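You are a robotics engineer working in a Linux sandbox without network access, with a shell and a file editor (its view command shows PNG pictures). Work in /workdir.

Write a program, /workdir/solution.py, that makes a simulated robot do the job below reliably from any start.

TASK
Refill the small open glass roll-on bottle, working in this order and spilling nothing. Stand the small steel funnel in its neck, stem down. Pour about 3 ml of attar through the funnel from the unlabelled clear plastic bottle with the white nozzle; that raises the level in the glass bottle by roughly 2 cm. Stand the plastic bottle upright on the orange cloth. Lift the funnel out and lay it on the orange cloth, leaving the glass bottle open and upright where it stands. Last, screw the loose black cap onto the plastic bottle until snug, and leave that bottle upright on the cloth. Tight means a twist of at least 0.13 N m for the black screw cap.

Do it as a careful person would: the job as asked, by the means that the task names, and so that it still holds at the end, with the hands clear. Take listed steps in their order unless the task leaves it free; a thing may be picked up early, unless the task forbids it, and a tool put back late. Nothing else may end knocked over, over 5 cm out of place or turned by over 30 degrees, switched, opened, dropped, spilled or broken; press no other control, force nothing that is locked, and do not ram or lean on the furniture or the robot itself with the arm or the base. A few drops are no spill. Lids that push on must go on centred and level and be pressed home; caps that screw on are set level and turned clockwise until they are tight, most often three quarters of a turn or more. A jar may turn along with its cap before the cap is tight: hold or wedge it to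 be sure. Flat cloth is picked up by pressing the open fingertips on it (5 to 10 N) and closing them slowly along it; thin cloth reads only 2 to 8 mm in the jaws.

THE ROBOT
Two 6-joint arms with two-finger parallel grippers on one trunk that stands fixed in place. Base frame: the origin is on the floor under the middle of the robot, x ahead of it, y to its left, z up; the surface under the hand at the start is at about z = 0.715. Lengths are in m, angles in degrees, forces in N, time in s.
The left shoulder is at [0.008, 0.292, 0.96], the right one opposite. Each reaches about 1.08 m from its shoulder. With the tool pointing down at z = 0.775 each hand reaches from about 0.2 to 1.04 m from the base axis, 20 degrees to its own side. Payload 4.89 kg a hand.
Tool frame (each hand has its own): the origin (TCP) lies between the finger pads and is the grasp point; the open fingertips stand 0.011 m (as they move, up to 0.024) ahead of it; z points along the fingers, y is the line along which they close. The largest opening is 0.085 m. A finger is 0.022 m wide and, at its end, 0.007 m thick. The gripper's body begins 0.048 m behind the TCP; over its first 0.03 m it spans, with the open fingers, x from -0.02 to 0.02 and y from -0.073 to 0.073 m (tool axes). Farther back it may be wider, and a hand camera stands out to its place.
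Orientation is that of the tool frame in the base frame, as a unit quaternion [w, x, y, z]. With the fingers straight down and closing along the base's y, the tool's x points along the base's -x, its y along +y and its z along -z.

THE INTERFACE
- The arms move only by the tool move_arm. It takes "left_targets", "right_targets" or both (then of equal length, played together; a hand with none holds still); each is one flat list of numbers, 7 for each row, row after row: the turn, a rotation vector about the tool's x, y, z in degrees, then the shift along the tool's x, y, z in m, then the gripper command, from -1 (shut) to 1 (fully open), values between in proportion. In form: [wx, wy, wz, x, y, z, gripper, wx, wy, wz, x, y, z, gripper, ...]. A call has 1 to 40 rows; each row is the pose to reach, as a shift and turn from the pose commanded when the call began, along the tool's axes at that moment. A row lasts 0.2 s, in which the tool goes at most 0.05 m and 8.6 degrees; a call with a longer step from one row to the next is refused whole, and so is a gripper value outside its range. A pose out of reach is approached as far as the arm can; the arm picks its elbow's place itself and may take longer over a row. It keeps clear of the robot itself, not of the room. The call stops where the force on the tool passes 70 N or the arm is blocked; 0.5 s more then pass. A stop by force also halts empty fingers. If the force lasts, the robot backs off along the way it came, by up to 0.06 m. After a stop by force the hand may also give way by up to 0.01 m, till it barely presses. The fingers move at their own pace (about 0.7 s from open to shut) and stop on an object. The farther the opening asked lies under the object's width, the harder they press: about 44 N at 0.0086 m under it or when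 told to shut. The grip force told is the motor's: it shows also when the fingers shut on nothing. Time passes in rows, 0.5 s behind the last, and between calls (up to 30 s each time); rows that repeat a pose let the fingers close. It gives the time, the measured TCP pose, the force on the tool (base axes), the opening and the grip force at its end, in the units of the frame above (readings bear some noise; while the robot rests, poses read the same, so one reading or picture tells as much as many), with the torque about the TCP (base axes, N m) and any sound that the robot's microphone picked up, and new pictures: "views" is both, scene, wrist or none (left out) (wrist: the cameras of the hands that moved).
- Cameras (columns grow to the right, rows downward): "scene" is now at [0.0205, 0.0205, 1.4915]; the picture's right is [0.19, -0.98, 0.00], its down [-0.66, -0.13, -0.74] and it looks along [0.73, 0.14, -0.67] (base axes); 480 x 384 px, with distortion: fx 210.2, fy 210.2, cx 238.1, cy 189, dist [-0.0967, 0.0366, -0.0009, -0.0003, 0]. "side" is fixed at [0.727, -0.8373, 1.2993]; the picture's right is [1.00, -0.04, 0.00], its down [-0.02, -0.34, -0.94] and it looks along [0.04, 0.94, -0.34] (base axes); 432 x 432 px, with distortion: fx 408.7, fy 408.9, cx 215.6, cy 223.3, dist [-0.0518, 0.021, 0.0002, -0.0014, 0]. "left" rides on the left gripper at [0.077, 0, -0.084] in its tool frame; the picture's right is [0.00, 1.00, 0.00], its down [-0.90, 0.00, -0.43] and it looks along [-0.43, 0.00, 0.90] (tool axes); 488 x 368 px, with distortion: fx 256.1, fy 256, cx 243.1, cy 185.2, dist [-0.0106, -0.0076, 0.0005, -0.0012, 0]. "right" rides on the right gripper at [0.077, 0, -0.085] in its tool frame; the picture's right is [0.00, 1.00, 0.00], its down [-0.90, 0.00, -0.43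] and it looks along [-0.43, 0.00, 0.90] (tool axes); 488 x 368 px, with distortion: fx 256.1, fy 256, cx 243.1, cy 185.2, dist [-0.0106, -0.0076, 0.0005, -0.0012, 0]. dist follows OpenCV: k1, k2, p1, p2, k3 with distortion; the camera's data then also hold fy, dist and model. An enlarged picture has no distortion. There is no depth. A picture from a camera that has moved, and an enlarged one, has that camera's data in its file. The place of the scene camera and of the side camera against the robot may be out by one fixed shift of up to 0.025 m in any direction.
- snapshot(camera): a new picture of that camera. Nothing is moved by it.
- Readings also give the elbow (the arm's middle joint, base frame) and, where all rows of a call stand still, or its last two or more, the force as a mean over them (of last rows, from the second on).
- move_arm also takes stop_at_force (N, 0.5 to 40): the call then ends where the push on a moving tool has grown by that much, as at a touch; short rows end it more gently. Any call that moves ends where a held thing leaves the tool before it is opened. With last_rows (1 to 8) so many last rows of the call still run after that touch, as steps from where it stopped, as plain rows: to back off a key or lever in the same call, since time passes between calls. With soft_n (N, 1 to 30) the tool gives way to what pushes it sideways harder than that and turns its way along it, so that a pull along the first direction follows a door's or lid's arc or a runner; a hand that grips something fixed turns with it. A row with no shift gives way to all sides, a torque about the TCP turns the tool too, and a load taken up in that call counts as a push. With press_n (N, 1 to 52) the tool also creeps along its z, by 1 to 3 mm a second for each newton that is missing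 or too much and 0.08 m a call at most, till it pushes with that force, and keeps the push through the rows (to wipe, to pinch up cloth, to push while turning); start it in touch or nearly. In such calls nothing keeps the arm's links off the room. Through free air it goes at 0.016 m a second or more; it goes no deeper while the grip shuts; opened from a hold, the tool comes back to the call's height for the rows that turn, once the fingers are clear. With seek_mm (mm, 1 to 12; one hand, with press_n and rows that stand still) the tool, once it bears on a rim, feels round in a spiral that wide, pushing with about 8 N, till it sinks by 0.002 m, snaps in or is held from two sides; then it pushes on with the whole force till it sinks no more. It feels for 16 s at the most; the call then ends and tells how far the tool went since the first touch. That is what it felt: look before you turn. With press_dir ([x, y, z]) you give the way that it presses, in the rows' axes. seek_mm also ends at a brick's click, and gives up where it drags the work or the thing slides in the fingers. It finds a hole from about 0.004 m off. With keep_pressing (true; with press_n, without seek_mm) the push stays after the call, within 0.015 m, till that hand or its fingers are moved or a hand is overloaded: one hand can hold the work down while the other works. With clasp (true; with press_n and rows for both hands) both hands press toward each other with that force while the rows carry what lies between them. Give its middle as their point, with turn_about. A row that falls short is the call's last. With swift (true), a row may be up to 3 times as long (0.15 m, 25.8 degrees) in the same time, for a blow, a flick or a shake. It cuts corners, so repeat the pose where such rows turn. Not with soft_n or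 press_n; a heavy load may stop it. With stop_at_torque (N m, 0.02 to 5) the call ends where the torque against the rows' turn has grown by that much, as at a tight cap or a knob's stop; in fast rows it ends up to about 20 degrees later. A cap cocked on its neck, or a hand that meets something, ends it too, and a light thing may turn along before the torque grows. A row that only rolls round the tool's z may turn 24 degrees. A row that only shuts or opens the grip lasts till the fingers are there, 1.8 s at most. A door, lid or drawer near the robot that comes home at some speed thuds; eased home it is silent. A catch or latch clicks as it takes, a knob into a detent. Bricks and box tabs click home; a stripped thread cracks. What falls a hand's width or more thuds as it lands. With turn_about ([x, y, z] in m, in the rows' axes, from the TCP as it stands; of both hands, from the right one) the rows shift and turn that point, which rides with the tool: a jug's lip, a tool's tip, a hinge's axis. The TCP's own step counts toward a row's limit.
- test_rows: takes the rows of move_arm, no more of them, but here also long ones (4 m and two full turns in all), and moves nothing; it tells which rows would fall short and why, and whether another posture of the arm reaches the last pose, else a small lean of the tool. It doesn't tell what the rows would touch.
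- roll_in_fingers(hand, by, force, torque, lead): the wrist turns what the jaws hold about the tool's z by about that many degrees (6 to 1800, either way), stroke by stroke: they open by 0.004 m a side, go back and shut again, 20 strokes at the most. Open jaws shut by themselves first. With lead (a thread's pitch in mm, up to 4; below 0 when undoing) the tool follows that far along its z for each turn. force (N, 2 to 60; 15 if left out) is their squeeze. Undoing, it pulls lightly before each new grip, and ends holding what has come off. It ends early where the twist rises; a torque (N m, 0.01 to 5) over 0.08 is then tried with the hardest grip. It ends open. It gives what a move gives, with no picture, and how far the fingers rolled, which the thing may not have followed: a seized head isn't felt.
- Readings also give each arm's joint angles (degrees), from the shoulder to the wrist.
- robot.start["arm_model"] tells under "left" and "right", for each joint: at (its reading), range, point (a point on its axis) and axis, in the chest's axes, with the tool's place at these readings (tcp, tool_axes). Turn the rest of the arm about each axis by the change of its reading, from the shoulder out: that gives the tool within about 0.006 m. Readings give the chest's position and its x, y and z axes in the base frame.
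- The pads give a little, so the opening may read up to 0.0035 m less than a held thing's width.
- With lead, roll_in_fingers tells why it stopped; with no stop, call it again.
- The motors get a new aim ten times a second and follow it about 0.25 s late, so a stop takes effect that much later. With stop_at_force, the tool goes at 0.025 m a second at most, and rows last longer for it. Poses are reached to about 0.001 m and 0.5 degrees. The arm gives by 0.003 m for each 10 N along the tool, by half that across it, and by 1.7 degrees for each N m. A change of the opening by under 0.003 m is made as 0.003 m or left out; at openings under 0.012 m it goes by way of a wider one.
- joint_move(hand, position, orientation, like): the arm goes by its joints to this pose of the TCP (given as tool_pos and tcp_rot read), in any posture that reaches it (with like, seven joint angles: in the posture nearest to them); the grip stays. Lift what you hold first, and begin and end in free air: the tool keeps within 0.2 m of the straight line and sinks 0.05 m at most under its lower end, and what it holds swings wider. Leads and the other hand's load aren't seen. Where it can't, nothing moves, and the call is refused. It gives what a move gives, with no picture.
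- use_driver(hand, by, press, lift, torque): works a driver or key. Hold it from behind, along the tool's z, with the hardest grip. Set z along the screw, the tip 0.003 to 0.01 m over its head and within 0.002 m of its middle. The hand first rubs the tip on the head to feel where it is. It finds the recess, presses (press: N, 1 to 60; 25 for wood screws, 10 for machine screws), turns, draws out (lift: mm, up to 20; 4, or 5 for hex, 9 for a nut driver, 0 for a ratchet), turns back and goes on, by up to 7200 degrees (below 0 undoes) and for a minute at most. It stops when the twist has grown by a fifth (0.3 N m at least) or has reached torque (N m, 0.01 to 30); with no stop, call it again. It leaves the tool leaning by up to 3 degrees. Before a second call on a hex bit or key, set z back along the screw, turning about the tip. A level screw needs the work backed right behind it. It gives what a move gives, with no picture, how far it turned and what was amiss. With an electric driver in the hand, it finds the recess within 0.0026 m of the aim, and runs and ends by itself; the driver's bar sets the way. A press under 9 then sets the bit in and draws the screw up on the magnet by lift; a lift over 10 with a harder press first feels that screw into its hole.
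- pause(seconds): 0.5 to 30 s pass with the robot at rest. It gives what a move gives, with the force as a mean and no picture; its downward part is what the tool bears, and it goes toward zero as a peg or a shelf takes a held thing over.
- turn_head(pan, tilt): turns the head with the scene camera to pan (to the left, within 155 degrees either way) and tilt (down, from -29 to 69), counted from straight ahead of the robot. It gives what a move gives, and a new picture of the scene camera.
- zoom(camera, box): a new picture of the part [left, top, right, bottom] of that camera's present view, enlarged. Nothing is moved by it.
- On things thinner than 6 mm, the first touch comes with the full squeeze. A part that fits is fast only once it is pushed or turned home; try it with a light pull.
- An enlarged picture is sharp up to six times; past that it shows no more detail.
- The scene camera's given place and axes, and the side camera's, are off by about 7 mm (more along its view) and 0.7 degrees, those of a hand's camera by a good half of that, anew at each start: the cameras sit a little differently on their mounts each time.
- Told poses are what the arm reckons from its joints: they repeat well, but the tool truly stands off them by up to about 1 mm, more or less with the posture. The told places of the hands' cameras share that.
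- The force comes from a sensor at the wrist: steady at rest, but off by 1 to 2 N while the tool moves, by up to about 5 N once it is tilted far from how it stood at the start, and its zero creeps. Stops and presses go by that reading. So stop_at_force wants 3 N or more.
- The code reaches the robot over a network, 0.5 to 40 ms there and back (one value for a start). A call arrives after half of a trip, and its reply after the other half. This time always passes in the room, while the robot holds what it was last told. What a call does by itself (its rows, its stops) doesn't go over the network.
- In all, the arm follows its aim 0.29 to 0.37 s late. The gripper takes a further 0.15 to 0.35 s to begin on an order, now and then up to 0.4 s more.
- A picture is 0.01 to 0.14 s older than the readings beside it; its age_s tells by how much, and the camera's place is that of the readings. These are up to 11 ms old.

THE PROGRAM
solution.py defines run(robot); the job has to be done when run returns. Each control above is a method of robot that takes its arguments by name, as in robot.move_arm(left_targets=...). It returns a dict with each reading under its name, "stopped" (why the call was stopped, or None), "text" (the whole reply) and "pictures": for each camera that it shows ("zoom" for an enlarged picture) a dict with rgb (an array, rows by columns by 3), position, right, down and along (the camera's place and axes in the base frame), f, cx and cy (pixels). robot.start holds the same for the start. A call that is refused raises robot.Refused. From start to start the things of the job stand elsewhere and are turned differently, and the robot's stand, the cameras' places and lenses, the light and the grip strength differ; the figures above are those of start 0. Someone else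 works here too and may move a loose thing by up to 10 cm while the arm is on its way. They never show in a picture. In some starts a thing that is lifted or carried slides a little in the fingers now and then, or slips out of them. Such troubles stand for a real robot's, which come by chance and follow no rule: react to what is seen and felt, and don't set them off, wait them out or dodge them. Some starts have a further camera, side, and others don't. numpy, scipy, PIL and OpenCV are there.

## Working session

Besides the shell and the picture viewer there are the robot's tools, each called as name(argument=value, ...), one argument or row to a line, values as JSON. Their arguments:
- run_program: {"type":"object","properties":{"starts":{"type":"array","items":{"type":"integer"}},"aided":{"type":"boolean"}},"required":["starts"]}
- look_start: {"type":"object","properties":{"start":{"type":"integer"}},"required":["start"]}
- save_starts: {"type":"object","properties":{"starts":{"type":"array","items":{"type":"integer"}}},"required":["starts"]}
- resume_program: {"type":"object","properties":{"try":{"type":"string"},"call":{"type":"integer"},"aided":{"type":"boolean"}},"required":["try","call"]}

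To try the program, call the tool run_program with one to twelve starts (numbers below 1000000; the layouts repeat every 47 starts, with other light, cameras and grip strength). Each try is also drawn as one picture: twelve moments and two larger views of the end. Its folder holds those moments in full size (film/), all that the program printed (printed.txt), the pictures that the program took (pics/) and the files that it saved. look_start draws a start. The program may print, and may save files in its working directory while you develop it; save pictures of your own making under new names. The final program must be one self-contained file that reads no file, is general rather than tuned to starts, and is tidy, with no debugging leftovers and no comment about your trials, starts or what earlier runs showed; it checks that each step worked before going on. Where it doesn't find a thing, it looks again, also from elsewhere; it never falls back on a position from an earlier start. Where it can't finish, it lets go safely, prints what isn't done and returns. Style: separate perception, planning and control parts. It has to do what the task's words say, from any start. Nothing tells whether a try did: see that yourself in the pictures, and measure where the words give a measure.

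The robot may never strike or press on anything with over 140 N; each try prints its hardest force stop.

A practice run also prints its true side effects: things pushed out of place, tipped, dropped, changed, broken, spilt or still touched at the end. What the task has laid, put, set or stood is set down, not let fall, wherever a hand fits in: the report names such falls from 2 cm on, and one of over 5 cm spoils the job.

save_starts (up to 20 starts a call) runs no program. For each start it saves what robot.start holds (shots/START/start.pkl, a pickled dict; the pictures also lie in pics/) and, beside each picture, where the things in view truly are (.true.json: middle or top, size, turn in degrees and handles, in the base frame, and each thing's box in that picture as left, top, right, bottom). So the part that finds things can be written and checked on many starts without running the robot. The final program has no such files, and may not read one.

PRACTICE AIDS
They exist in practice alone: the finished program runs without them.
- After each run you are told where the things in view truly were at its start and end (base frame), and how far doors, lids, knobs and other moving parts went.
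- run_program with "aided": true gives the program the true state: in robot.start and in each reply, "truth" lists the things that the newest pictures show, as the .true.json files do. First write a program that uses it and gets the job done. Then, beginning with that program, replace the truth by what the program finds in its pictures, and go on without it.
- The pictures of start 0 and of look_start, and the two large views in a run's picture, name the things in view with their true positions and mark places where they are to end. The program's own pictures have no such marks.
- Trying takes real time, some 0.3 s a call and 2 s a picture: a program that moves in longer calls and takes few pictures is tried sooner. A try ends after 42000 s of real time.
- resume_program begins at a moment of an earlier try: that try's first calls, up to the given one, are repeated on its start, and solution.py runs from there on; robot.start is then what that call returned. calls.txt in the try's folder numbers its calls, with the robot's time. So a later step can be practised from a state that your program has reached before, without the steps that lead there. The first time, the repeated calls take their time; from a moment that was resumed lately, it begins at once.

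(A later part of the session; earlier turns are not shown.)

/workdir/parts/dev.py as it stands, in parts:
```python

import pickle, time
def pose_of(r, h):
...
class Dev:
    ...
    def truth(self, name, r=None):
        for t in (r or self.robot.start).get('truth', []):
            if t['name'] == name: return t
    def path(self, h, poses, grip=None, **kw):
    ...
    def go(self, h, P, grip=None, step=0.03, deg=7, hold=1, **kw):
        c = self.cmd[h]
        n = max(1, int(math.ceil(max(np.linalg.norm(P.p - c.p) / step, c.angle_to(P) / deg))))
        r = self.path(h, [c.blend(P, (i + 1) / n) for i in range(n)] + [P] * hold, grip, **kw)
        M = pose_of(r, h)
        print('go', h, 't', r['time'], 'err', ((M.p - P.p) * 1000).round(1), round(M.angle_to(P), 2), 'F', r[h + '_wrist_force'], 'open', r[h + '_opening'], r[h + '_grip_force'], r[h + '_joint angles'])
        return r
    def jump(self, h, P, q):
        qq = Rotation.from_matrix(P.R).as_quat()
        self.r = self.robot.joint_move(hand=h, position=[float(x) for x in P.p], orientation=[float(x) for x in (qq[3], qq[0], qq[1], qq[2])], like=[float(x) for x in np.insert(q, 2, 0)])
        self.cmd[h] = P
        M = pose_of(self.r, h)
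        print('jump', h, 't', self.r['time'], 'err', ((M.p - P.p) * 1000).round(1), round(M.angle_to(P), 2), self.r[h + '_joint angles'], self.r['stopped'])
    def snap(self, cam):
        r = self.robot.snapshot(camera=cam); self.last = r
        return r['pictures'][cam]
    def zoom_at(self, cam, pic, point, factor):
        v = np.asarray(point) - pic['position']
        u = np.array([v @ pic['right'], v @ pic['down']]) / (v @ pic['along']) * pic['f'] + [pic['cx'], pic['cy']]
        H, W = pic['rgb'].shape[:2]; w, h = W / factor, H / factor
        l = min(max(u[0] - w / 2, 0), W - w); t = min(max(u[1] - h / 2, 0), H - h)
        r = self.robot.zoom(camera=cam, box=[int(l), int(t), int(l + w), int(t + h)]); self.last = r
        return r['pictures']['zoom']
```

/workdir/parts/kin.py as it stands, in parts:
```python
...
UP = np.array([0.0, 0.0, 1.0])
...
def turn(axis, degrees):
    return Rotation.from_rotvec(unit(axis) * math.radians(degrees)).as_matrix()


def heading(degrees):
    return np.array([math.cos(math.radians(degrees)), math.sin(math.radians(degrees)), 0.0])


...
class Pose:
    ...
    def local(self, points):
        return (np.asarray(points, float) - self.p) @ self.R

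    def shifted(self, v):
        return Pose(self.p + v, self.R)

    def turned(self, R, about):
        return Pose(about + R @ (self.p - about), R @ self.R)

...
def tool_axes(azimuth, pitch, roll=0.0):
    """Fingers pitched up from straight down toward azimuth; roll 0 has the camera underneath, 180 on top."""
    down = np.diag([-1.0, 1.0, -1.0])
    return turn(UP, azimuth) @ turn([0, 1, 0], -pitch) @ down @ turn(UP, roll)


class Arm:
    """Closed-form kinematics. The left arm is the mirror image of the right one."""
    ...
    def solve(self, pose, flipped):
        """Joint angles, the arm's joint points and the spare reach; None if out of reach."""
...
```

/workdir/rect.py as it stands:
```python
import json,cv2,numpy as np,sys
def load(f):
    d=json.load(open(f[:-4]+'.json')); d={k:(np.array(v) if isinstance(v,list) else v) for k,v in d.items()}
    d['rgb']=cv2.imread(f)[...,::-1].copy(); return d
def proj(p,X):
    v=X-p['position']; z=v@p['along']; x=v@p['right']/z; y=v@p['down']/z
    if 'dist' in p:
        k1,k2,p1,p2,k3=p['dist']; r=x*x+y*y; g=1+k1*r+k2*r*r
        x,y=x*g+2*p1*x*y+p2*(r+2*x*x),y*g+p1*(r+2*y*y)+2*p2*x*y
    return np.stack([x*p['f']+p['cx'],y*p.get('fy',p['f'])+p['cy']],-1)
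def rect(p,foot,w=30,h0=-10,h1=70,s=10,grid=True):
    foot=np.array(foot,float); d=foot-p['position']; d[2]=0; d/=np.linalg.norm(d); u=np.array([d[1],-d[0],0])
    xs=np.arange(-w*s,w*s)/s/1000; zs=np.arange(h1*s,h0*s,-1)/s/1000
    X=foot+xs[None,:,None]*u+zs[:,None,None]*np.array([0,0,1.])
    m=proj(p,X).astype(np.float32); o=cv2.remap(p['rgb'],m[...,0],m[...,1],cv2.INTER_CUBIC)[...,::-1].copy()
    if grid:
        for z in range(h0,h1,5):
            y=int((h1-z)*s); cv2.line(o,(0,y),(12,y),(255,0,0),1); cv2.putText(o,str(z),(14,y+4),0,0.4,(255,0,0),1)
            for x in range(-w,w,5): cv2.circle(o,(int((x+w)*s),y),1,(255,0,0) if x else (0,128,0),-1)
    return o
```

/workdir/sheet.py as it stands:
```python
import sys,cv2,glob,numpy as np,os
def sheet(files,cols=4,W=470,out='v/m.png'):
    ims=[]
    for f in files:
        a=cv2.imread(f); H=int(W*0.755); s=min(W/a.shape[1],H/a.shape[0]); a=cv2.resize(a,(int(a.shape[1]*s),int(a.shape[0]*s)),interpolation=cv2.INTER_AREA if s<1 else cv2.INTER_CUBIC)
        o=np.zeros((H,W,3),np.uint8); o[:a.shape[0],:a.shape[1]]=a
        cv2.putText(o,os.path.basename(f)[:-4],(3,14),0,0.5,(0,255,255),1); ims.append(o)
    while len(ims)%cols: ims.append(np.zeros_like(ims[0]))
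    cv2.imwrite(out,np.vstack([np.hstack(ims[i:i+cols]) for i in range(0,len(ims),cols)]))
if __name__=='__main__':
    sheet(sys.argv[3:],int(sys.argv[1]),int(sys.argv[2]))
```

View /workdir/v/m.png

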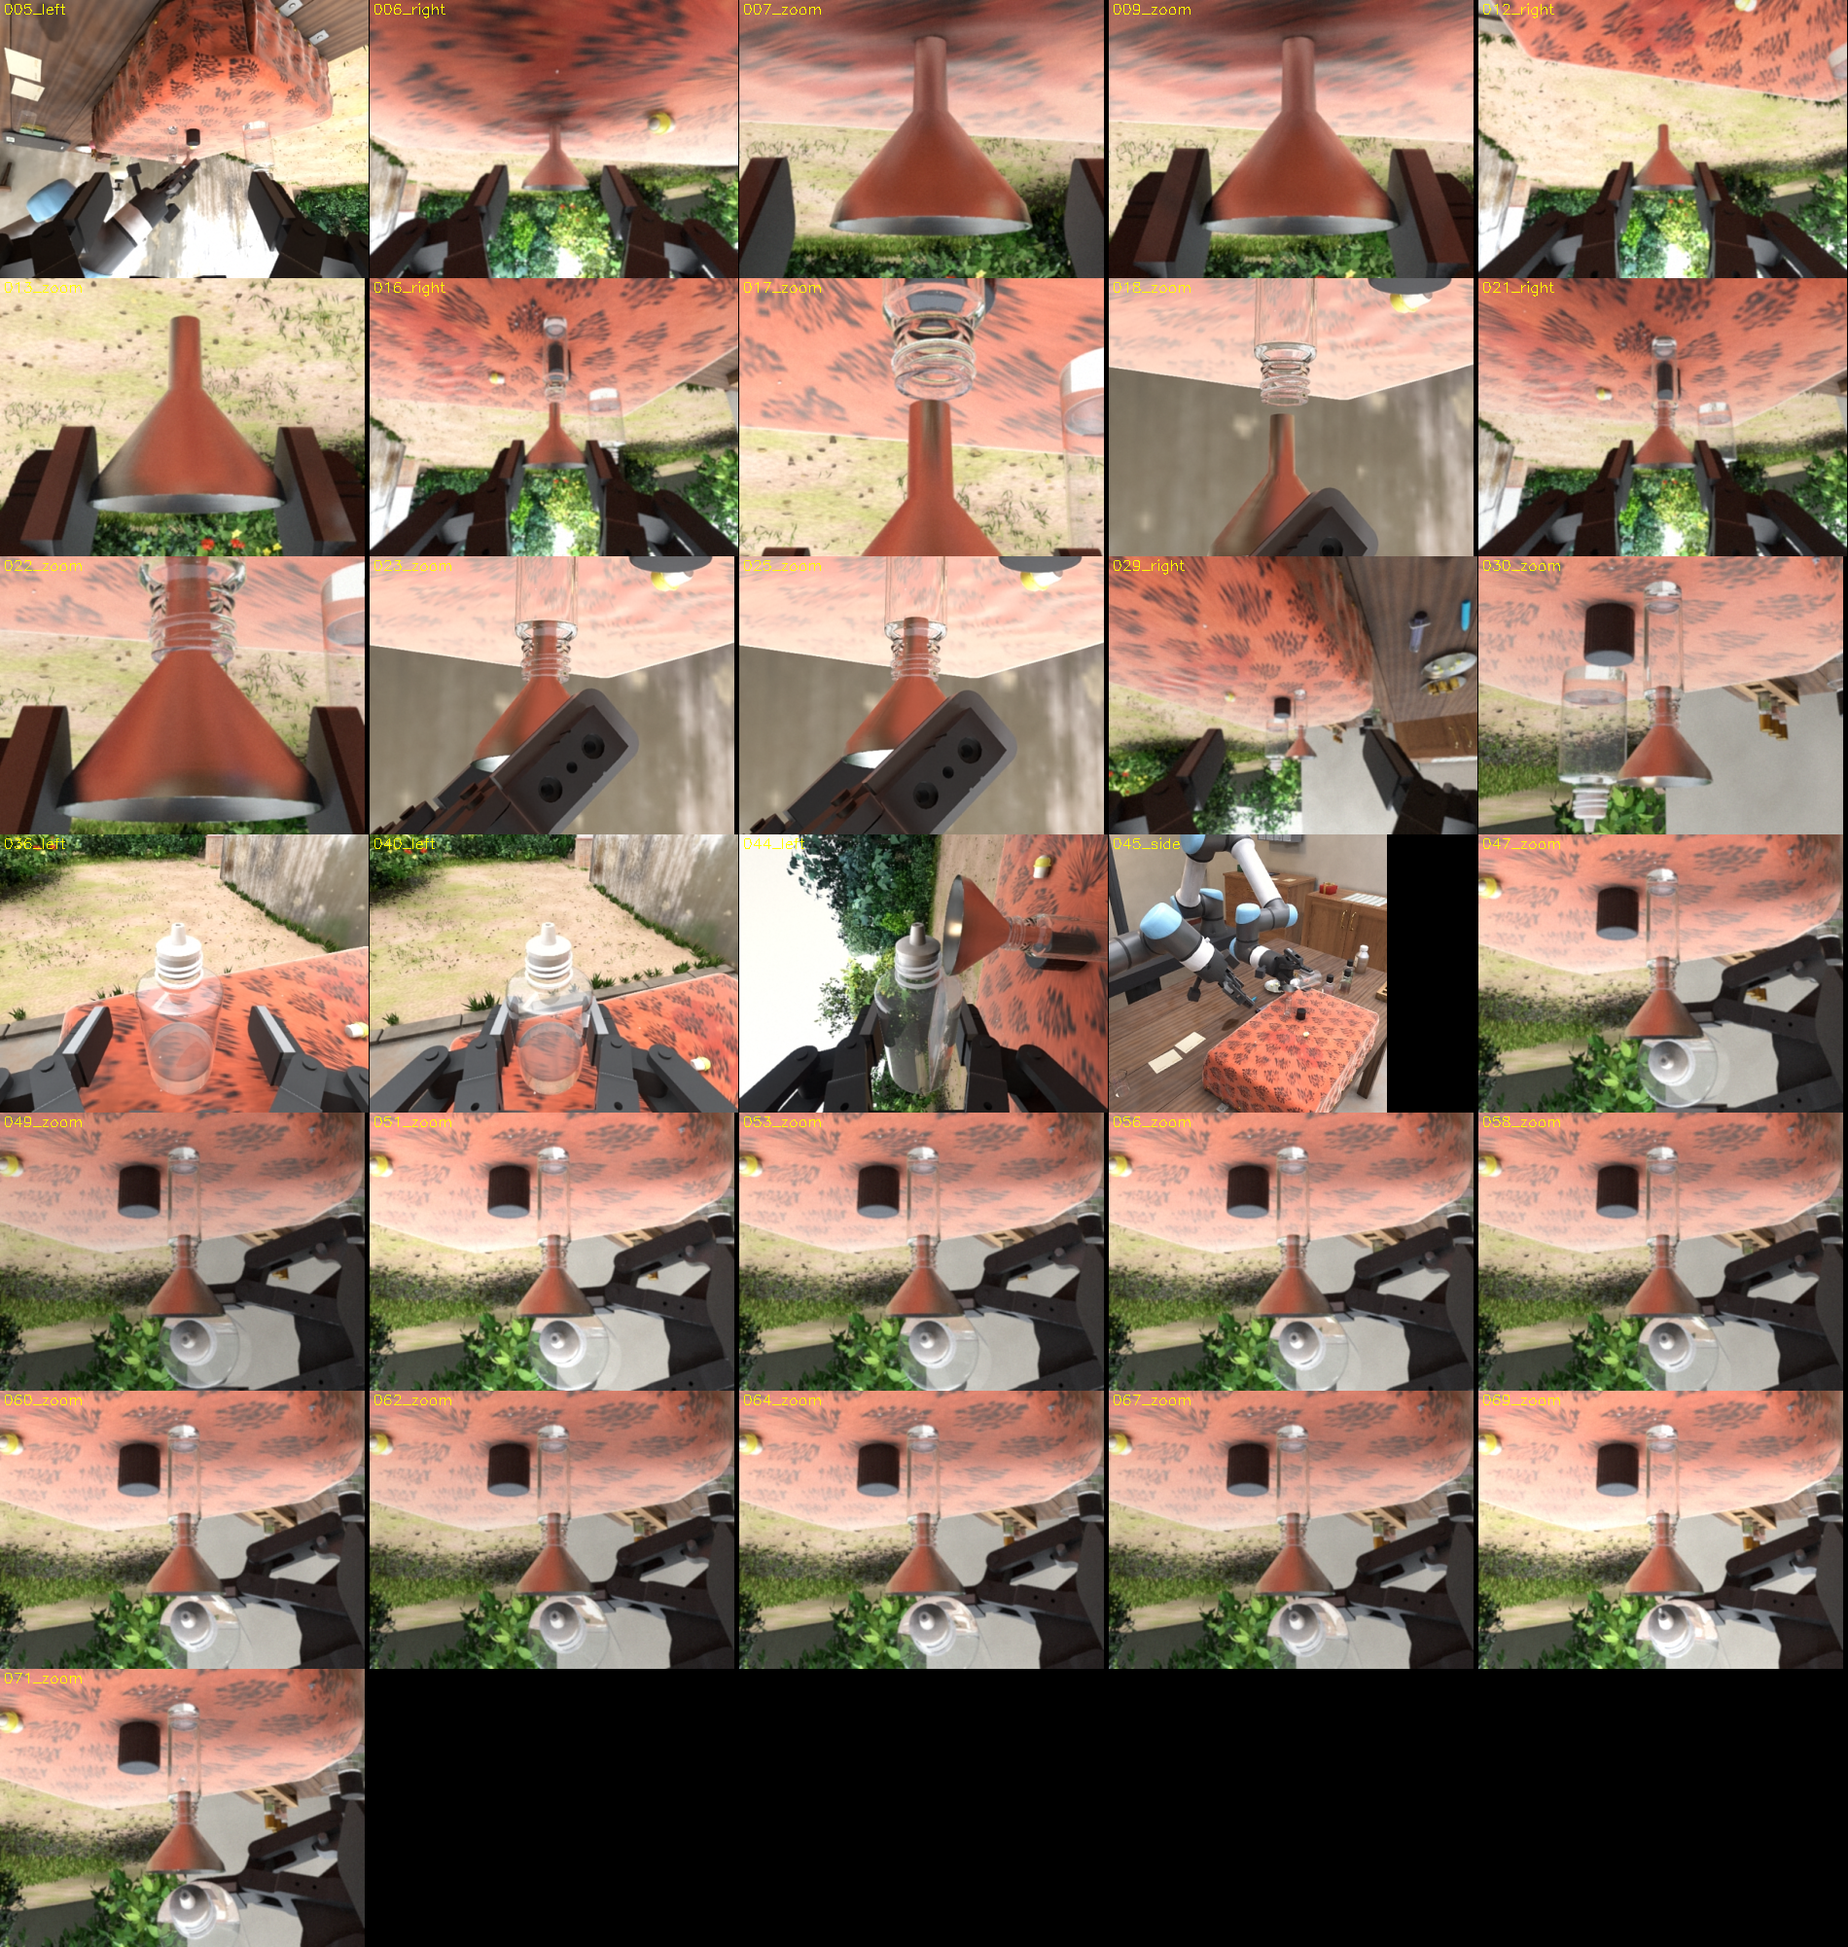

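```bash
cd /workdir
cat > e4.py <<'E'
def gcmd(w): return w / 0.0425 - 1
def run(robot):
    d = Dev(robot); print(list(robot.start.keys()))
    g = np.array([0.805, 0.044, 0.845]); b = np.array([0.911, 0.144, 0.845])
    RB = tool_axes(-15, 80, 180)
    B = Pose(b + [0, 0, 0.042] - RB[:, 2] * 0.005, RB)
    d.grip['left'] = gcmd(0.040)
    tip = B.local(b + [0, 0, 0.103])
    def pour(a, above):
        Q = turn(heading(-15), a) @ RB
        return Pose(g + [0, 0, 0.088 + above] - Q @ tip, Q)
    d.cmd['left'] = pour(110, 0.012)
    pr = d.snap('right'); pl = d.snap('left')
    for a in (110, 112, 114, 118, 100):
        r = d.go('left', pour(a, 0.012), hold=1)
        for k in range(3):
            d.zoom_at('right', pr, g + [0, 0, 0.035], 4); print(a, d.last['time'])
            if k == 1: d.zoom_at('left', pl, g + [0, 0, 0.09], 3)
            robot.pause(seconds=1)
E
cat parts/kin.py parts/dev.py e4.py > solution.py; tail -3 runs/007_start7/calls.txt
```

```text
60 56.8 s zoom
61 57.9 s move_arm
62 57.9 s zoom
```

resume_program(
  try="007_start7",
  call=62,
)

```text
start 7: the program crashed; ended at 59 s after 4 calls; force stops 0; side effects: musk bottle tipped; musk bottle is still touched; picture: runs/008_start7/film.png
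truly, at the start (base frame, m): small steel funnel middle [0.927, -0.054, 0.865], turned -47.0 degrees; roll-on bottle middle [0.805, 0.044, 0.878], turned -84.0 degrees; cloth-covered stand middle [0.871, 0.013, 0.78], turned -90.0 degrees; plain plastic bottle middle [0.911, 0.144, 0.891], turned -1.0 degrees; orange cloth top [0.875, 0.005, 0.845], turned -90.0 degrees
truly, at the end (base frame, m): small steel funnel middle [0.805, 0.044, 0.914], turned -48.0 degrees; roll-on bottle middle [0.805, 0.044, 0.878], turned -84.0 degrees; cloth-covered stand middle [0.871, 0.013, 0.78], turned -90.0 degrees; plain plastic bottle middle [0.819, 0.096, 0.964], turned -20.0 degrees; orange cloth top [0.875, 0.005, 0.845], turned -90.0 degrees; white nozzle middle [0.808, 0.054, 0.948], turned -20.0 degrees; black screw cap middle [0.843, 0.057, 0.858], turned -90.0 degrees; roller plug middle [0.895, -0.001, 0.851], turned 136.0 degrees; tester card middle [0.57, -0.14, 0.715], turned -86.0 degrees; syringe plunger middle [0.634, 0.154, 0.724], slid to -0.0 (shut 0.0, open 0.058); syringe middle [0.635, 0.172, 0.724], turned -96.0 degrees; black screw cap middle [0.77, 0.38, 0.808], turned -87.0 degrees; tester card middle [0.58, -0.24, 0.715], turned -95.0 degrees; atomiser button middle [0.79, -0.39, 0.813], slid to -0.0 (shut 0.0, open 0.006); felt pen middle [0.564, 0.161, 0.719], turned 8.0 degrees; attar stock bottle middle [0.77, 0.38, 0.761], turned -87.0 degrees
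truly, parts that move: syringe plunger slides from 0 (shut) to 58 (open) mm: -0 at the start, -0 to -0 on the way, -0 at the end; atomiser button slides from 0 (shut) to 6 (open) mm: -0 at the start, -0 to -0 on the way, -0 at the end
['stopped', 'text', 'time', 'left_tool_pos', 'left_tcp_rot', 'left_wrist_force', 'left_moment', 'left_opening', 'left_grip_force', 'left_joint angles', 'left_elbow', 'right_tool_pos', 'right_tcp_rot', 'right_wrist_force', 'right_moment', 'right_opening', 'right_grip_force', 'right_joint angles', 'right_elbow', 'chest position', 'chest axes', 'head pan, tilt', '2.49 times; it has an f, cx and cy of its own', 'pictures', 'arm_model']
go left t 59.0 err [0.1 0.1 0. ] 0.08 F [1.3, 0.1, -1.8] open 0.0436 10.6 [16.9, 38.4, 0.0, 89.7, 41.5, -101.3, -110.5]
Traceback (most recent call last):
  File "solution.py", line 177, in run
    d.zoom_at('right', pr, g + [0, 0, 0.035], 4); print(a, d.last['time'])
                                                           ~~~~~~^^^^^^^^
KeyError: 'time'
```

```bash
cd /workdir; sed -i "s/; print(a, d.last\['time'\])//; s/print(list(robot.start.keys()))/pass/; s/robot.pause(seconds=1)/print(a, robot.pause(seconds=1)['time'])/" e4.py; sed -i "s/        print('go', h/        if VERBOSE: print('go', h/; s/^import pickle, time/import pickle, time\nVERBOSE = False/" parts/dev.py; cat parts/kin.py parts/dev.py e4.py > solution.py
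```

```text
(no output)
```

resume_program(
  try="007_start7",
  call=62,
)

```text
start 7: the program ran to its end; ended at 87 s after 42 calls; force stops 0; side effects: musk bottle tipped; musk bottle is still touched; picture: runs/009_start7/film.png
truly, at the start (base frame, m): small steel funnel middle [0.927, -0.054, 0.865], turned -47.0 degrees; roll-on bottle middle [0.805, 0.044, 0.878], turned -84.0 degrees; cloth-covered stand middle [0.871, 0.013, 0.78], turned -90.0 degrees; plain plastic bottle middle [0.911, 0.144, 0.891], turned -1.0 degrees; orange cloth top [0.875, 0.005, 0.845], turned -90.0 degrees
truly, at the end (base frame, m): small steel funnel middle [0.805, 0.044, 0.914], turned -48.0 degrees; roll-on bottle middle [0.805, 0.044, 0.878], turned -84.0 degrees; cloth-covered stand middle [0.871, 0.013, 0.78], turned -90.0 degrees; plain plastic bottle middle [0.82, 0.099, 0.955], turned -18.0 degrees; orange cloth top [0.875, 0.005, 0.845], turned -90.0 degrees; white nozzle middle [0.809, 0.055, 0.947], turned -18.0 degrees; black screw cap middle [0.843, 0.057, 0.858], turned -90.0 degrees; roller plug middle [0.895, -0.001, 0.851], turned 136.0 degrees; tester card middle [0.57, -0.14, 0.715], turned -86.0 degrees; syringe plunger middle [0.634, 0.154, 0.724], slid to -0.0 (shut 0.0, open 0.058); syringe middle [0.635, 0.172, 0.724], turned -96.0 degrees; black screw cap middle [0.77, 0.38, 0.808], turned -87.0 degrees; tester card middle [0.58, -0.24, 0.715], turned -95.0 degrees; atomiser button middle [0.79, -0.39, 0.813], slid to -0.0 (shut 0.0, open 0.006); attar stock bottle middle [0.77, 0.38, 0.761], turned -87.0 degrees; felt pen middle [0.564, 0.161, 0.719], turned 8.0 degrees
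truly, parts that move: syringe plunger slides from 0 (shut) to 58 (open) mm: -0 at the start, -0 to -0 on the way, -0 at the end; atomiser button slides from 0 (shut) to 6 (open) mm: -0 at the start, -0 to -0 on the way, -0 at the end
110 60.5
110 62.0
110 63.6
112 66.1
112 67.7
112 69.2
114 71.8
114 73.3
114 74.9
118 77.4
118 79.0
118 80.5
100 83.5
100 85.0
100 86.5
```

```bash
cd /workdir; python3 - <<'E'
from rect import *
import glob
R='runs/009_start7/pics/'
z=[load(f) for f in sorted(glob.glob(R+'*zoom.png'))]
pr=[p for p in z if p['position'][1]<-0.03]; pl=[p for p in z if p['position'][1]>=-0.03]
a=np.hstack([rect(p,[0.805,0.044,0.845],w=12,h0=-5,h1=65,s=5,grid=i==0) for i,p in enumerate(pr)])
b=np.hstack([cv2.resize(p['rgb'][...,::-1],(360,271)) for p in pl])
cv2.imwrite('v/m.png',np.vstack([a,b]))
E
```

```text
Traceback (most recent call last):
  File "<stdin>", line 8, in <module>
ValueError: all the input array dimensions except for the concatenation axis must match exactly, but along dimension 1, the array at index 0 has size 1920 and the array at index 1 has size 1800
```

View /workdir/v/m.png

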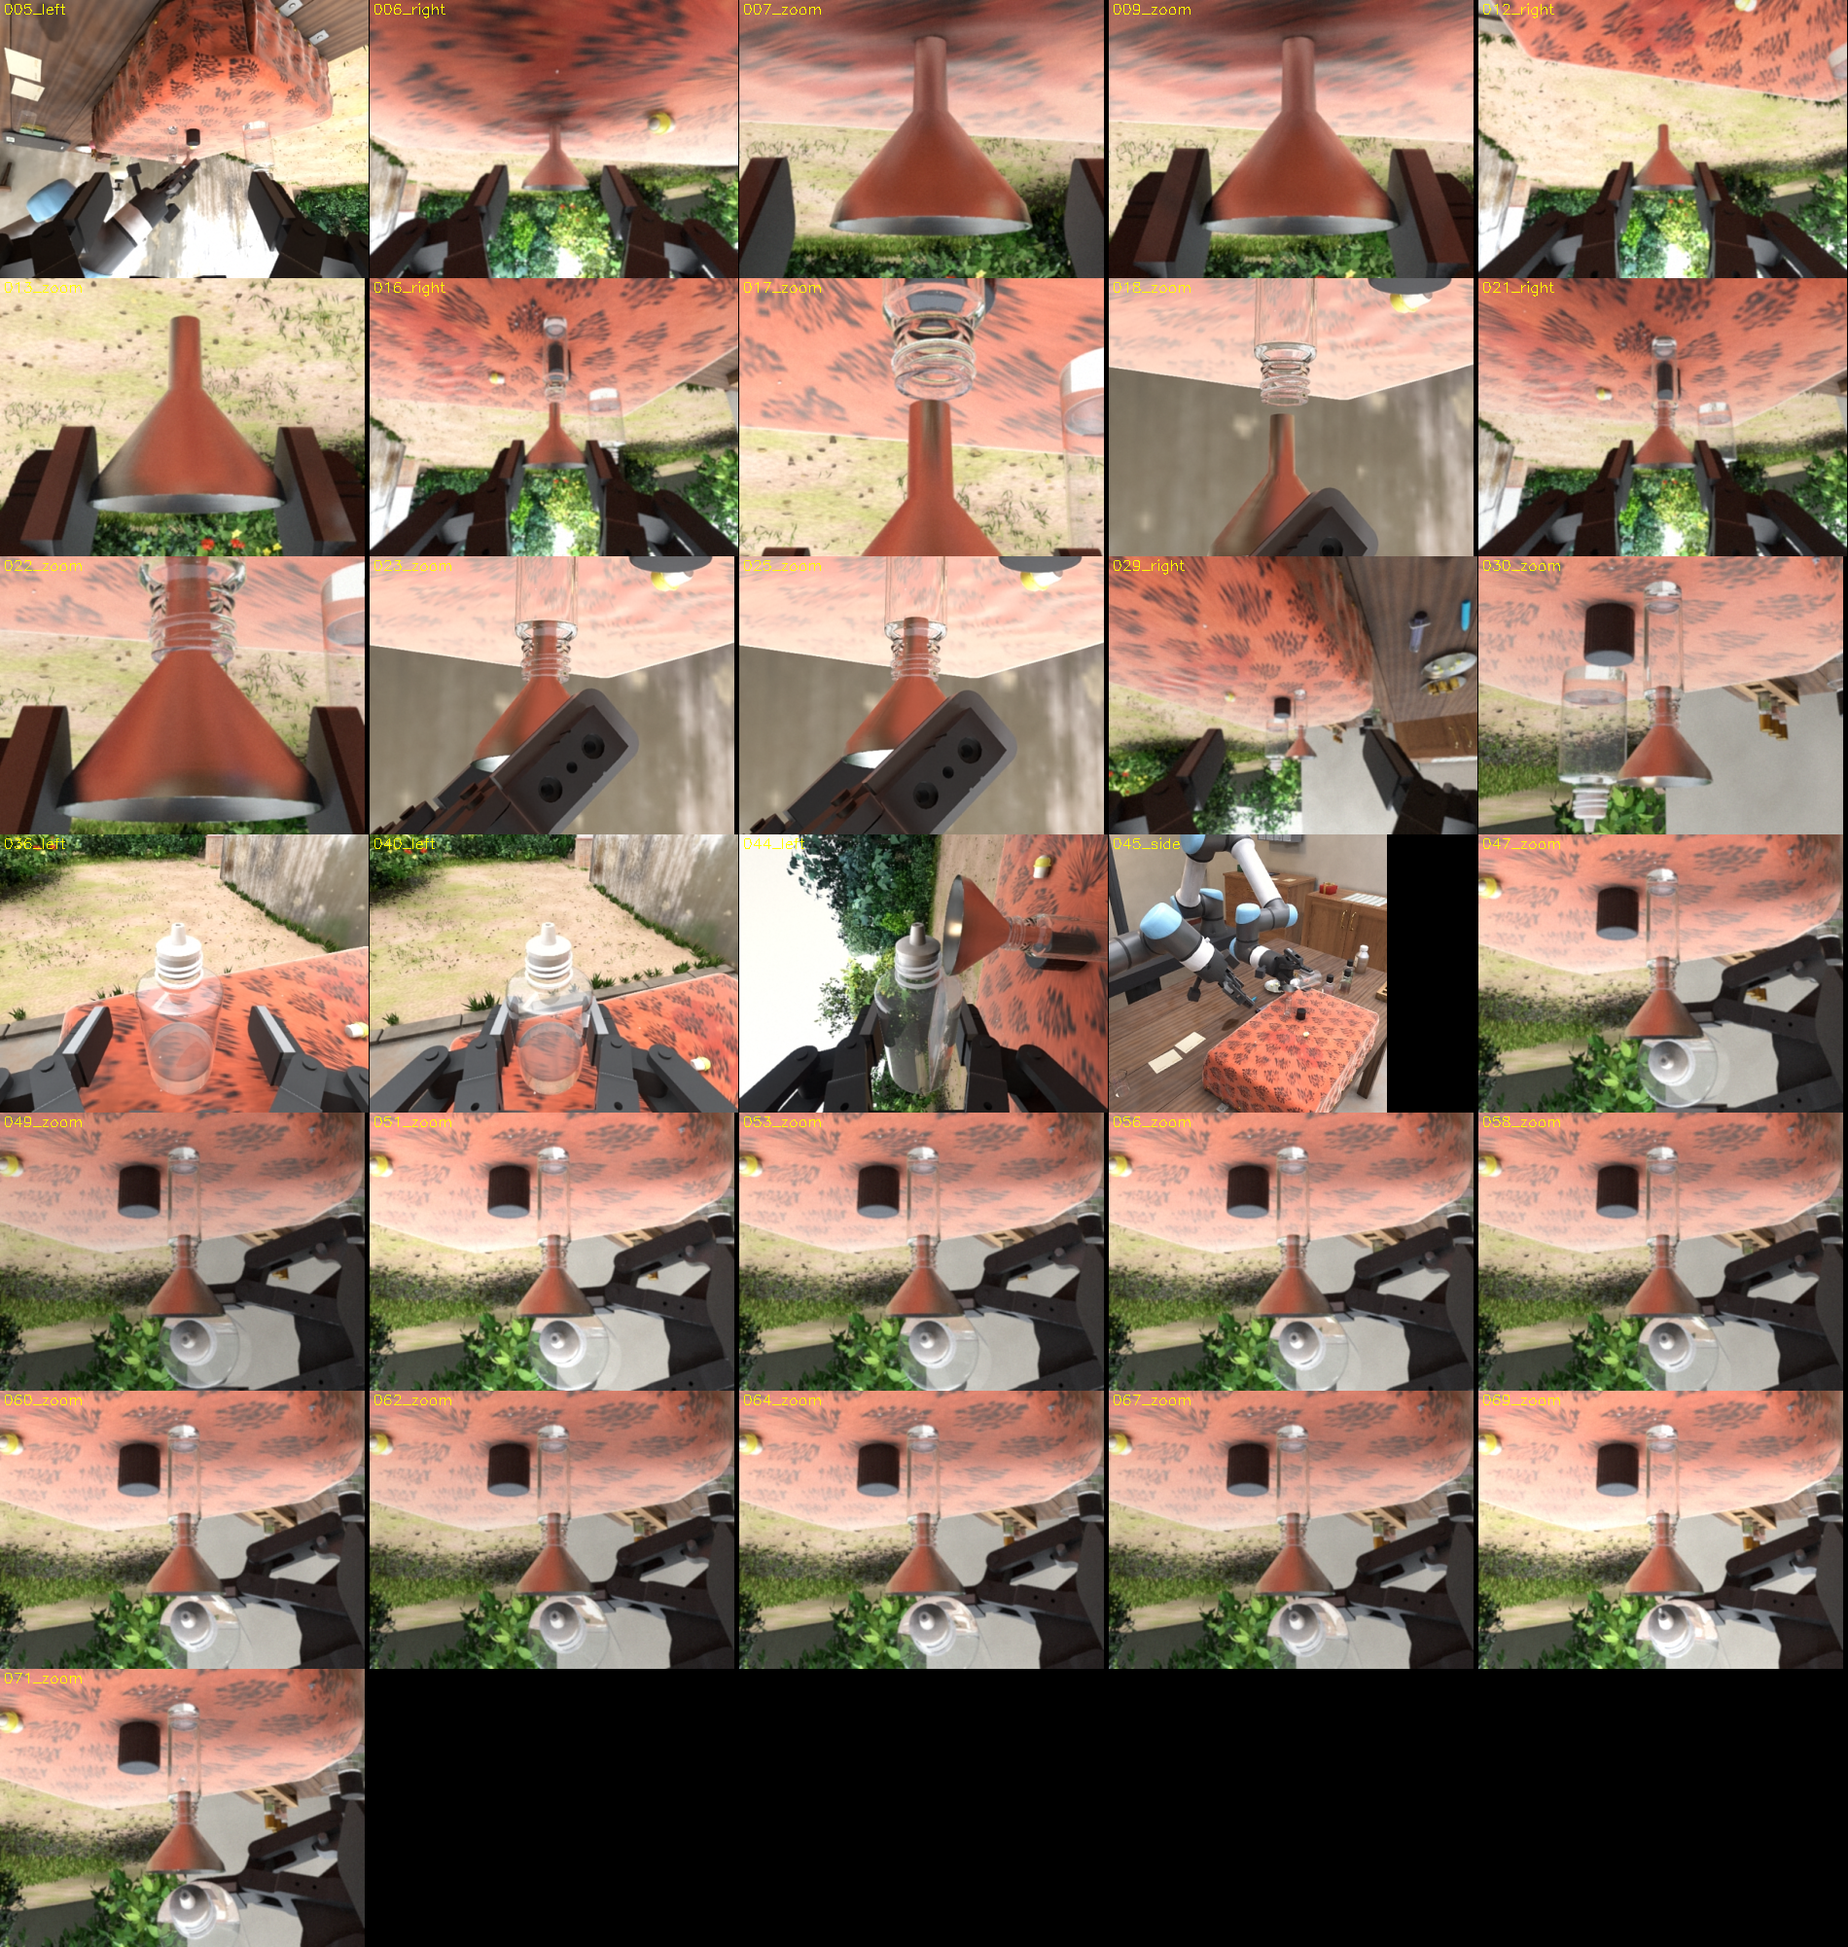

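```bash
cd /workdir; cat >> rect.py <<'E'
def stack(rows,out='v/m.png'):
    rr=[]
    for r in rows:
        H=max(a.shape[0] for a in r); rr.append(np.hstack([cv2.copyMakeBorder(a if a.ndim==3 else cv2.cvtColor(a,cv2.COLOR_GRAY2BGR),0,H-a.shape[0],0,2,0) for a in r]))
    W=max(a.shape[1] for a in rr); cv2.imwrite(out,np.vstack([cv2.copyMakeBorder(a,0,2,0,W-a.shape[1],0) for a in rr]))
E
rm v/m.png; python3 - <<'E'
from rect import *
import glob
R='runs/009_start7/pics/'
z=[load(f) for f in sorted(glob.glob(R+'*zoom.png'))][1:]
pr=[p for p in z if p['position'][1]<-0.03]; pl=[p for p in z if p['position'][1]>=-0.03]
stack([[rect(p,[0.805,0.044,0.845],w=12,h0=-5,h1=65,s=4,grid=i==0) for i,p in enumerate(pr)],[cv2.resize(p['rgb'][...,::-1],(290,219)) for p in pl]])
E
```

```text
(no output)
```

View /workdir/v/m.png

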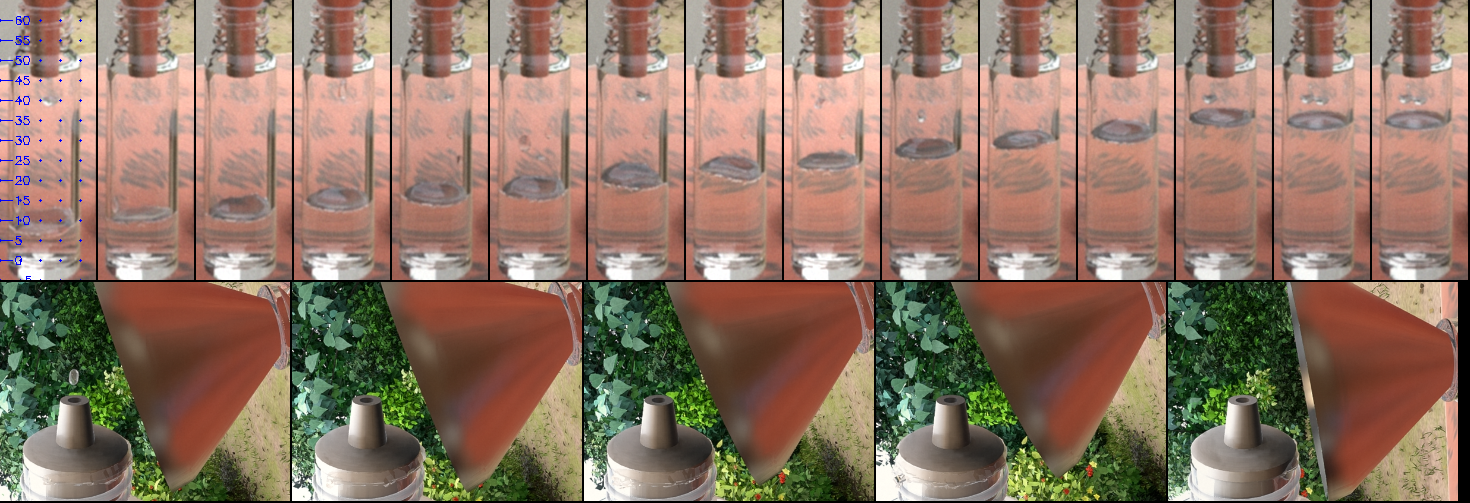

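```bash
cd /workdir
cat > e5.py <<'E'
def gcmd(w): return w / 0.0425 - 1
def run(robot):
    d = Dev(robot)
    A = {h: Arm(robot.start, h) for h in ('left', 'right')}
    b = np.array(d.truth('plain plastic bottle')['centre']); b[2] = 0.845
    c = np.array([0.843, 0.057, 0.845])
    R = tool_axes(20, 25, 0)
    G = Pose(c + [0, 0, 0.016] - R[:, 2] * 0.012, R)
    d.go('right', G.shifted([-0.02, 0, 0.1]), grip=gcmd(0.045))
    d.go('right', G, step=0.015)
    r = d.go('right', G, grip=gcmd(0.02), hold=5); print(r['right_opening'], r['right_grip_force'])
    d.go('right', G.shifted([0, 0, 0.12]), step=0.015)
    d.go('right', G.shifted([-0.05, -0.1, 0.15]))
    RB = tool_axes(-35, 80, 180)
    B = Pose(b + [0, 0, 0.05] - RB[:, 2] * 0.005, RB)
    pre = B.shifted(-RB[:, 2] * 0.08 + [0, 0, 0.2])
    d.jump('left', pre, A['left'].solve(pre, True)[0])
    d.go('left', B.shifted(-RB[:, 2] * 0.08))
    d.go('left', B, step=0.015)
    r = d.go('left', B, grip=gcmd(0.038), hold=5); print(r['left_opening'], r['left_grip_force'])
    b2 = np.array([0.87, 0.07, 0.845])
    d.go('left', B.shifted([0, 0, 0.02]), step=0.015)
    d.go('left', B.shifted(b2 - b + [0, 0, 0.02]), step=0.015)
    d.go('left', B.shifted(b2 - b), step=0.005)
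    C = G.shifted(b2 - c + [0, 0, 0.107])
    d.go('right', C.shifted([0, 0, 0.02]))
    d.go('right', C, step=0.01)
    pl = d.snap('left'); pr = d.snap('right')
    def show(tag, r):
        d.zoom_at('left', pl, b2 + [0, 0, 0.095], 2.5)
        ts = [t for t in d.last['truth'] if t['name'] in ('black screw cap', 'plain plastic bottle') and abs(t['centre'][1] - b2[1]) < 0.1]
        print(tag, r['right_tool_pos'], r['right_wrist_force'], r['right_moment'], r['left_moment'], r['right_opening'], [(t['centre'], t['yaw'], t['tilt']) for t in ts], [l for l in r['text'].split('\n') if not l.startswith(('left', 'right', 'chest', 'head', 'time'))])
    d.zoom_at('right', pr, b2 + [0, 0, 0.095], 2.5)
    show('above', d.r)
    r = d.go('right', C.shifted([0, 0, -0.032]), step=0.003, stop_at_force=4)
    show('down', r); d.snap('side'); d.snap('right')
    axis = b2 + [0, 0, 0.1]
    S = d.cmd['right']
    for k in range(7):
        S0 = d.cmd['right']
        r = d.path('right', [S0.turned(turn(UP, -a), axis).shifted([0, 0, -0.003 * a / 360]) for a in np.arange(5, 41 if k == 0 else 81, 5)], stop_at_torque=0.2)
        show('turn', r)
        if r['stopped']: break
        S1 = d.cmd['right']
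        d.go('right', S1, grip=gcmd(0.036), hold=2)
        d.path('right', [S1.turned(turn(UP, a), axis) for a in np.arange(8, 81, 8)])
        d.go('right', d.cmd['right'], grip=gcmd(0.02), hold=3)
    show('end', robot.pause(seconds=0.5))
E
cat parts/kin.py parts/dev.py e5.py > solution.py
```

```text
(no output)
```

run_program(
  starts=[40],
  aided=true,
)

```text
start 40: the program ran to its end; ended at 47 s after 31 calls; force stops 0; side effects: musk bottle is still touched; musk bottle/cap is still touched; picture: runs/010_start40/film.png
truly, at the start (base frame, m): small steel funnel middle [0.937, -0.135, 0.865], turned 109.0 degrees; roll-on bottle middle [0.805, -0.015, 0.878], turned -112.0 degrees; cloth-covered stand middle [0.871, 0.013, 0.78], turned -90.0 degrees; plain plastic bottle middle [0.881, 0.14, 0.891], turned -122.0 degrees; orange cloth top [0.875, 0.005, 0.845], turned -90.0 degrees
truly, at the end (base frame, m): small steel funnel middle [0.937, -0.135, 0.865], turned 109.0 degrees; roll-on bottle middle [0.805, -0.015, 0.878], turned -112.0 degrees; cloth-covered stand middle [0.871, 0.013, 0.78], turned -90.0 degrees; plain plastic bottle middle [0.87, 0.07, 0.891], turned -122.0 degrees; orange cloth top [0.875, 0.005, 0.845], turned -90.0 degrees; black screw cap middle [0.868, 0.068, 0.945], turned -154.0 degrees; white nozzle middle [0.87, 0.07, 0.937], turned -122.0 degrees; roller plug middle [0.895, -0.001, 0.851], turned 136.0 degrees; syringe plunger middle [0.634, 0.154, 0.724], slid to -0.0 (shut 0.0, open 0.058); syringe middle [0.635, 0.172, 0.724], turned -96.0 degrees; black screw cap middle [0.77, 0.38, 0.808], turned -87.0 degrees; attar stock bottle middle [0.77, 0.38, 0.761], turned -87.0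 degrees; felt pen middle [0.564, 0.161, 0.719], turned 8.0 degrees; roller plug middle [0.596, 0.299, 0.725], turned 14.0 degrees; tester card middle [0.57, -0.14, 0.715], turned -86.0 degrees; steel plug dish middle [0.575, 0.305, 0.723], turned -90.0 degrees
truly, parts that move: syringe plunger slides from 0 (shut) to 58 (open) mm: -0 at the start, -0 to -0 on the way, -0 at the end; atomiser button slides from 0 (shut) to 6 (open) mm: -0 at the start, -0 to -0 on the way, -0 at the end
0.0252 20.0
jump left t 17.0 err [-0.2 -0.3 -0.1] 0.32 [-4.1, 26.6, 0.0, 76.9, 0.7, -51.4, -7.7] None
0.0448 19.3
above [0.8654, 0.068, 0.9787] [2.1, -0.5, -0.2] [0.08, 0.33, 0.11] [-0.29, -0.41, -0.04] 0.0252 [([0.87, 0.07, 0.891], -122.0, 0), ([0.87, 0.069, 0.965], -89.0, 0)] []
STOP stopped in row 8 (right hand): the force on the tool changed by as much as was asked; the commanded pose now lies on the row's line, as far along as the tool got
down [0.8652, 0.0681, 0.9637] [2.7, -0.4, 0.4] [0.11, 0.31, 0.09] [-0.29, -0.42, -0.05] 0.0252 [([0.87, 0.07, 0.891], -122.0, 0), ([0.87, 0.069, 0.95], -89.0, 0)] ["stopped in row 8 (right hand): the force on the tool changed by as much as was asked; the commanded pose now lies on the row's line, as far along as the tool got"]
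turn [0.8652, 0.0716, 0.9637] [1.2, 0.6, 0.7] [-0.07, 0.14, -0.02] [-0.28, -0.41, -0.03] 0.0252 [([0.87, 0.07, 0.891], -122.0, 0), ([0.87, 0.069, 0.95], -129.0, 0)] []
STOP stopped in row 8 (right hand): the torque grew by the amount asked; the commanded pose is now the measured one
turn [0.8655, 0.0676, 0.9633] [3.6, -0.3, 0.2] [0.16, 0.28, 0.08] [-0.35, -0.5, -0.01] 0.0256 [([0.87, 0.069, 0.891], -122.0, 0), ([0.868, 0.068, 0.945], -154.0, 11)] ['stopped in row 8 (right hand): the torque grew by the amount asked; the commanded pose is now the measured one']
end [0.8653, 0.068, 0.9633] [4.2, 0.2, -0.1] [0.17, 0.34, 0.14] [-0.26, -0.5, 0.03] 0.0256 [([0.87, 0.07, 0.891], -122.0, 0), ([0.868, 0.068, 0.945], -154.0, 11)] []
```

```bash
cd /workdir; R=runs/010_start40; python3 sheet.py 4 400 $(ls $R/pics/*zoom.png)
```

```text
(no output)
```

View /workdir/v/m.png

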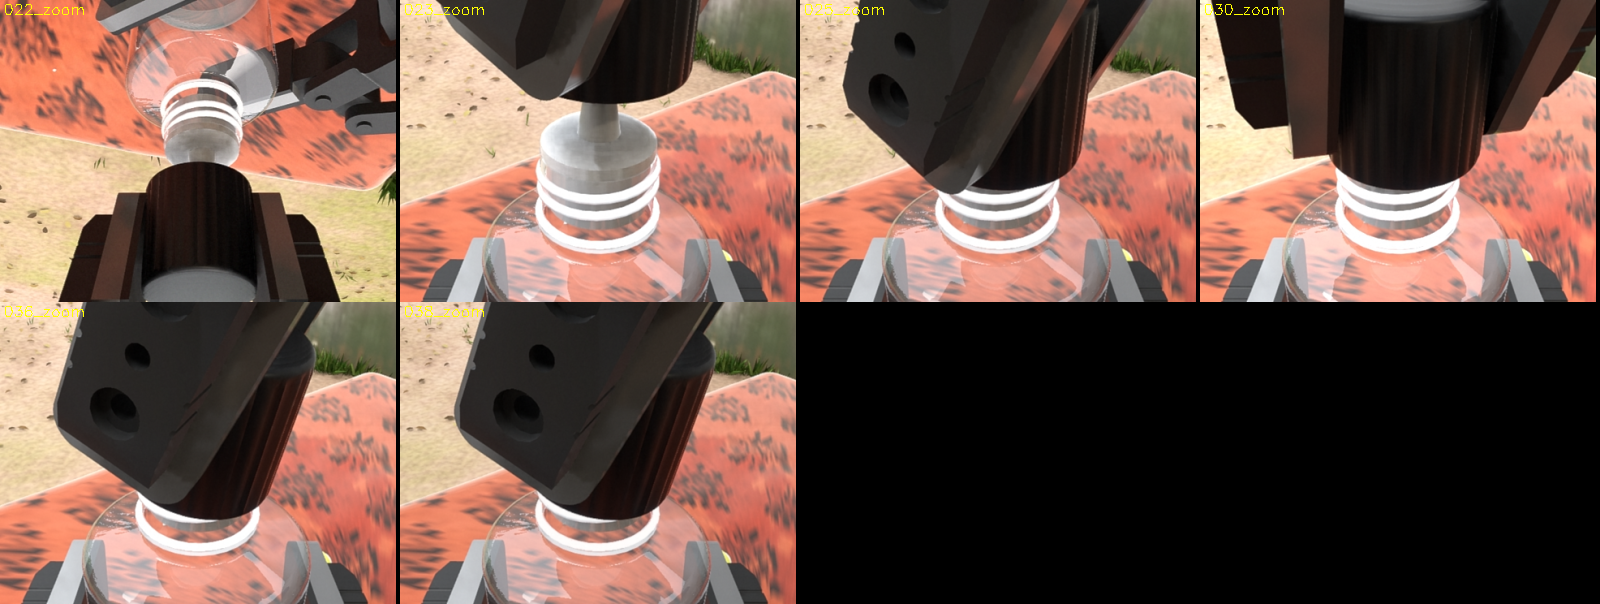

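```bash
cd /workdir; cat runs/010_start40/calls.txt | tr '\n' ';' | cut -c1-900; cat > e6.py <<'E'
def gcmd(w): return w / 0.0425 - 1
def run(robot):
    d = Dev(robot); d.grip = {'right': gcmd(0.02), 'left': gcmd(0.038)}
    b2 = np.array([0.87, 0.07, 0.845]); pl = d.snap('left')
    def show(tag, r, pic=True):
        ts = []
        if pic:
            d.zoom_at('left', pl, b2 + [0, 0, 0.095], 2.5)
            ts = [(t['centre'], t['yaw'], t['tilt']) for t in d.last['truth'] if t['name'] in ('black screw cap',) and abs(t['centre'][1] - b2[1]) < 0.1]
        print(tag, r['right_tool_pos'], r['right_wrist_force'], r['right_moment'], r['left_wrist_force'], r['left_moment'], ts, r.get('sound', ''))
    C = d.cmd['right'].shifted([0, 0.0007, 0])
    d.go('right', C.shifted([0, 0, -0.011]), step=0.004)
    show('s', robot.pause(seconds=0.5), False)
    for k in range(12, 32, 2):
        r = d.go('right', C.shifted([0, 0, -0.001 * k]), hold=2)
        show(k, r)
        if r['right_wrist_force'][2] > 12: break
    axis = b2 + [0, 0, 0.1]
    for k in range(4):
        S0 = d.cmd['right']
        r = d.path('right', [S0.turned(turn(UP, -a), axis) for a in (5, 10, 15, 15, 15)])
        show('turn', r)
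E
cat parts/kin.py parts/dev.py e6.py > solution.py
```

```text
1 3.9 s move_arm;2 6.2 s move_arm;3 9.2 s move_arm;4 11.7 s move_arm;5 13.3 s move_arm;6 17.0 s joint_move;7 19.2 s move_arm;8 21.3 s move_arm;9 23.7 s move_arm;10 25.0 s move_arm;11 26.9 s move_arm;12 28.7 s move_arm;13 30.6 s move_arm;14 32.0 s move_arm;15 32.1 s snapshot;16 32.1 s snapshot;17 32.1 s zoom;18 32.1 s zoom;19 34.2 s move_arm;20 34.3 s zoom;21 34.3 s snapshot;22 34.3 s snapshot;23 36.5 s move_arm;24 36.5 s zoom;25 38.0 s move_arm;26 40.7 s move_arm;27 43.3 s move_arm;28 45.7 s move_arm;29 45.7 s zoom;30 46.8 s pause;31 46.8 s zoom;
```

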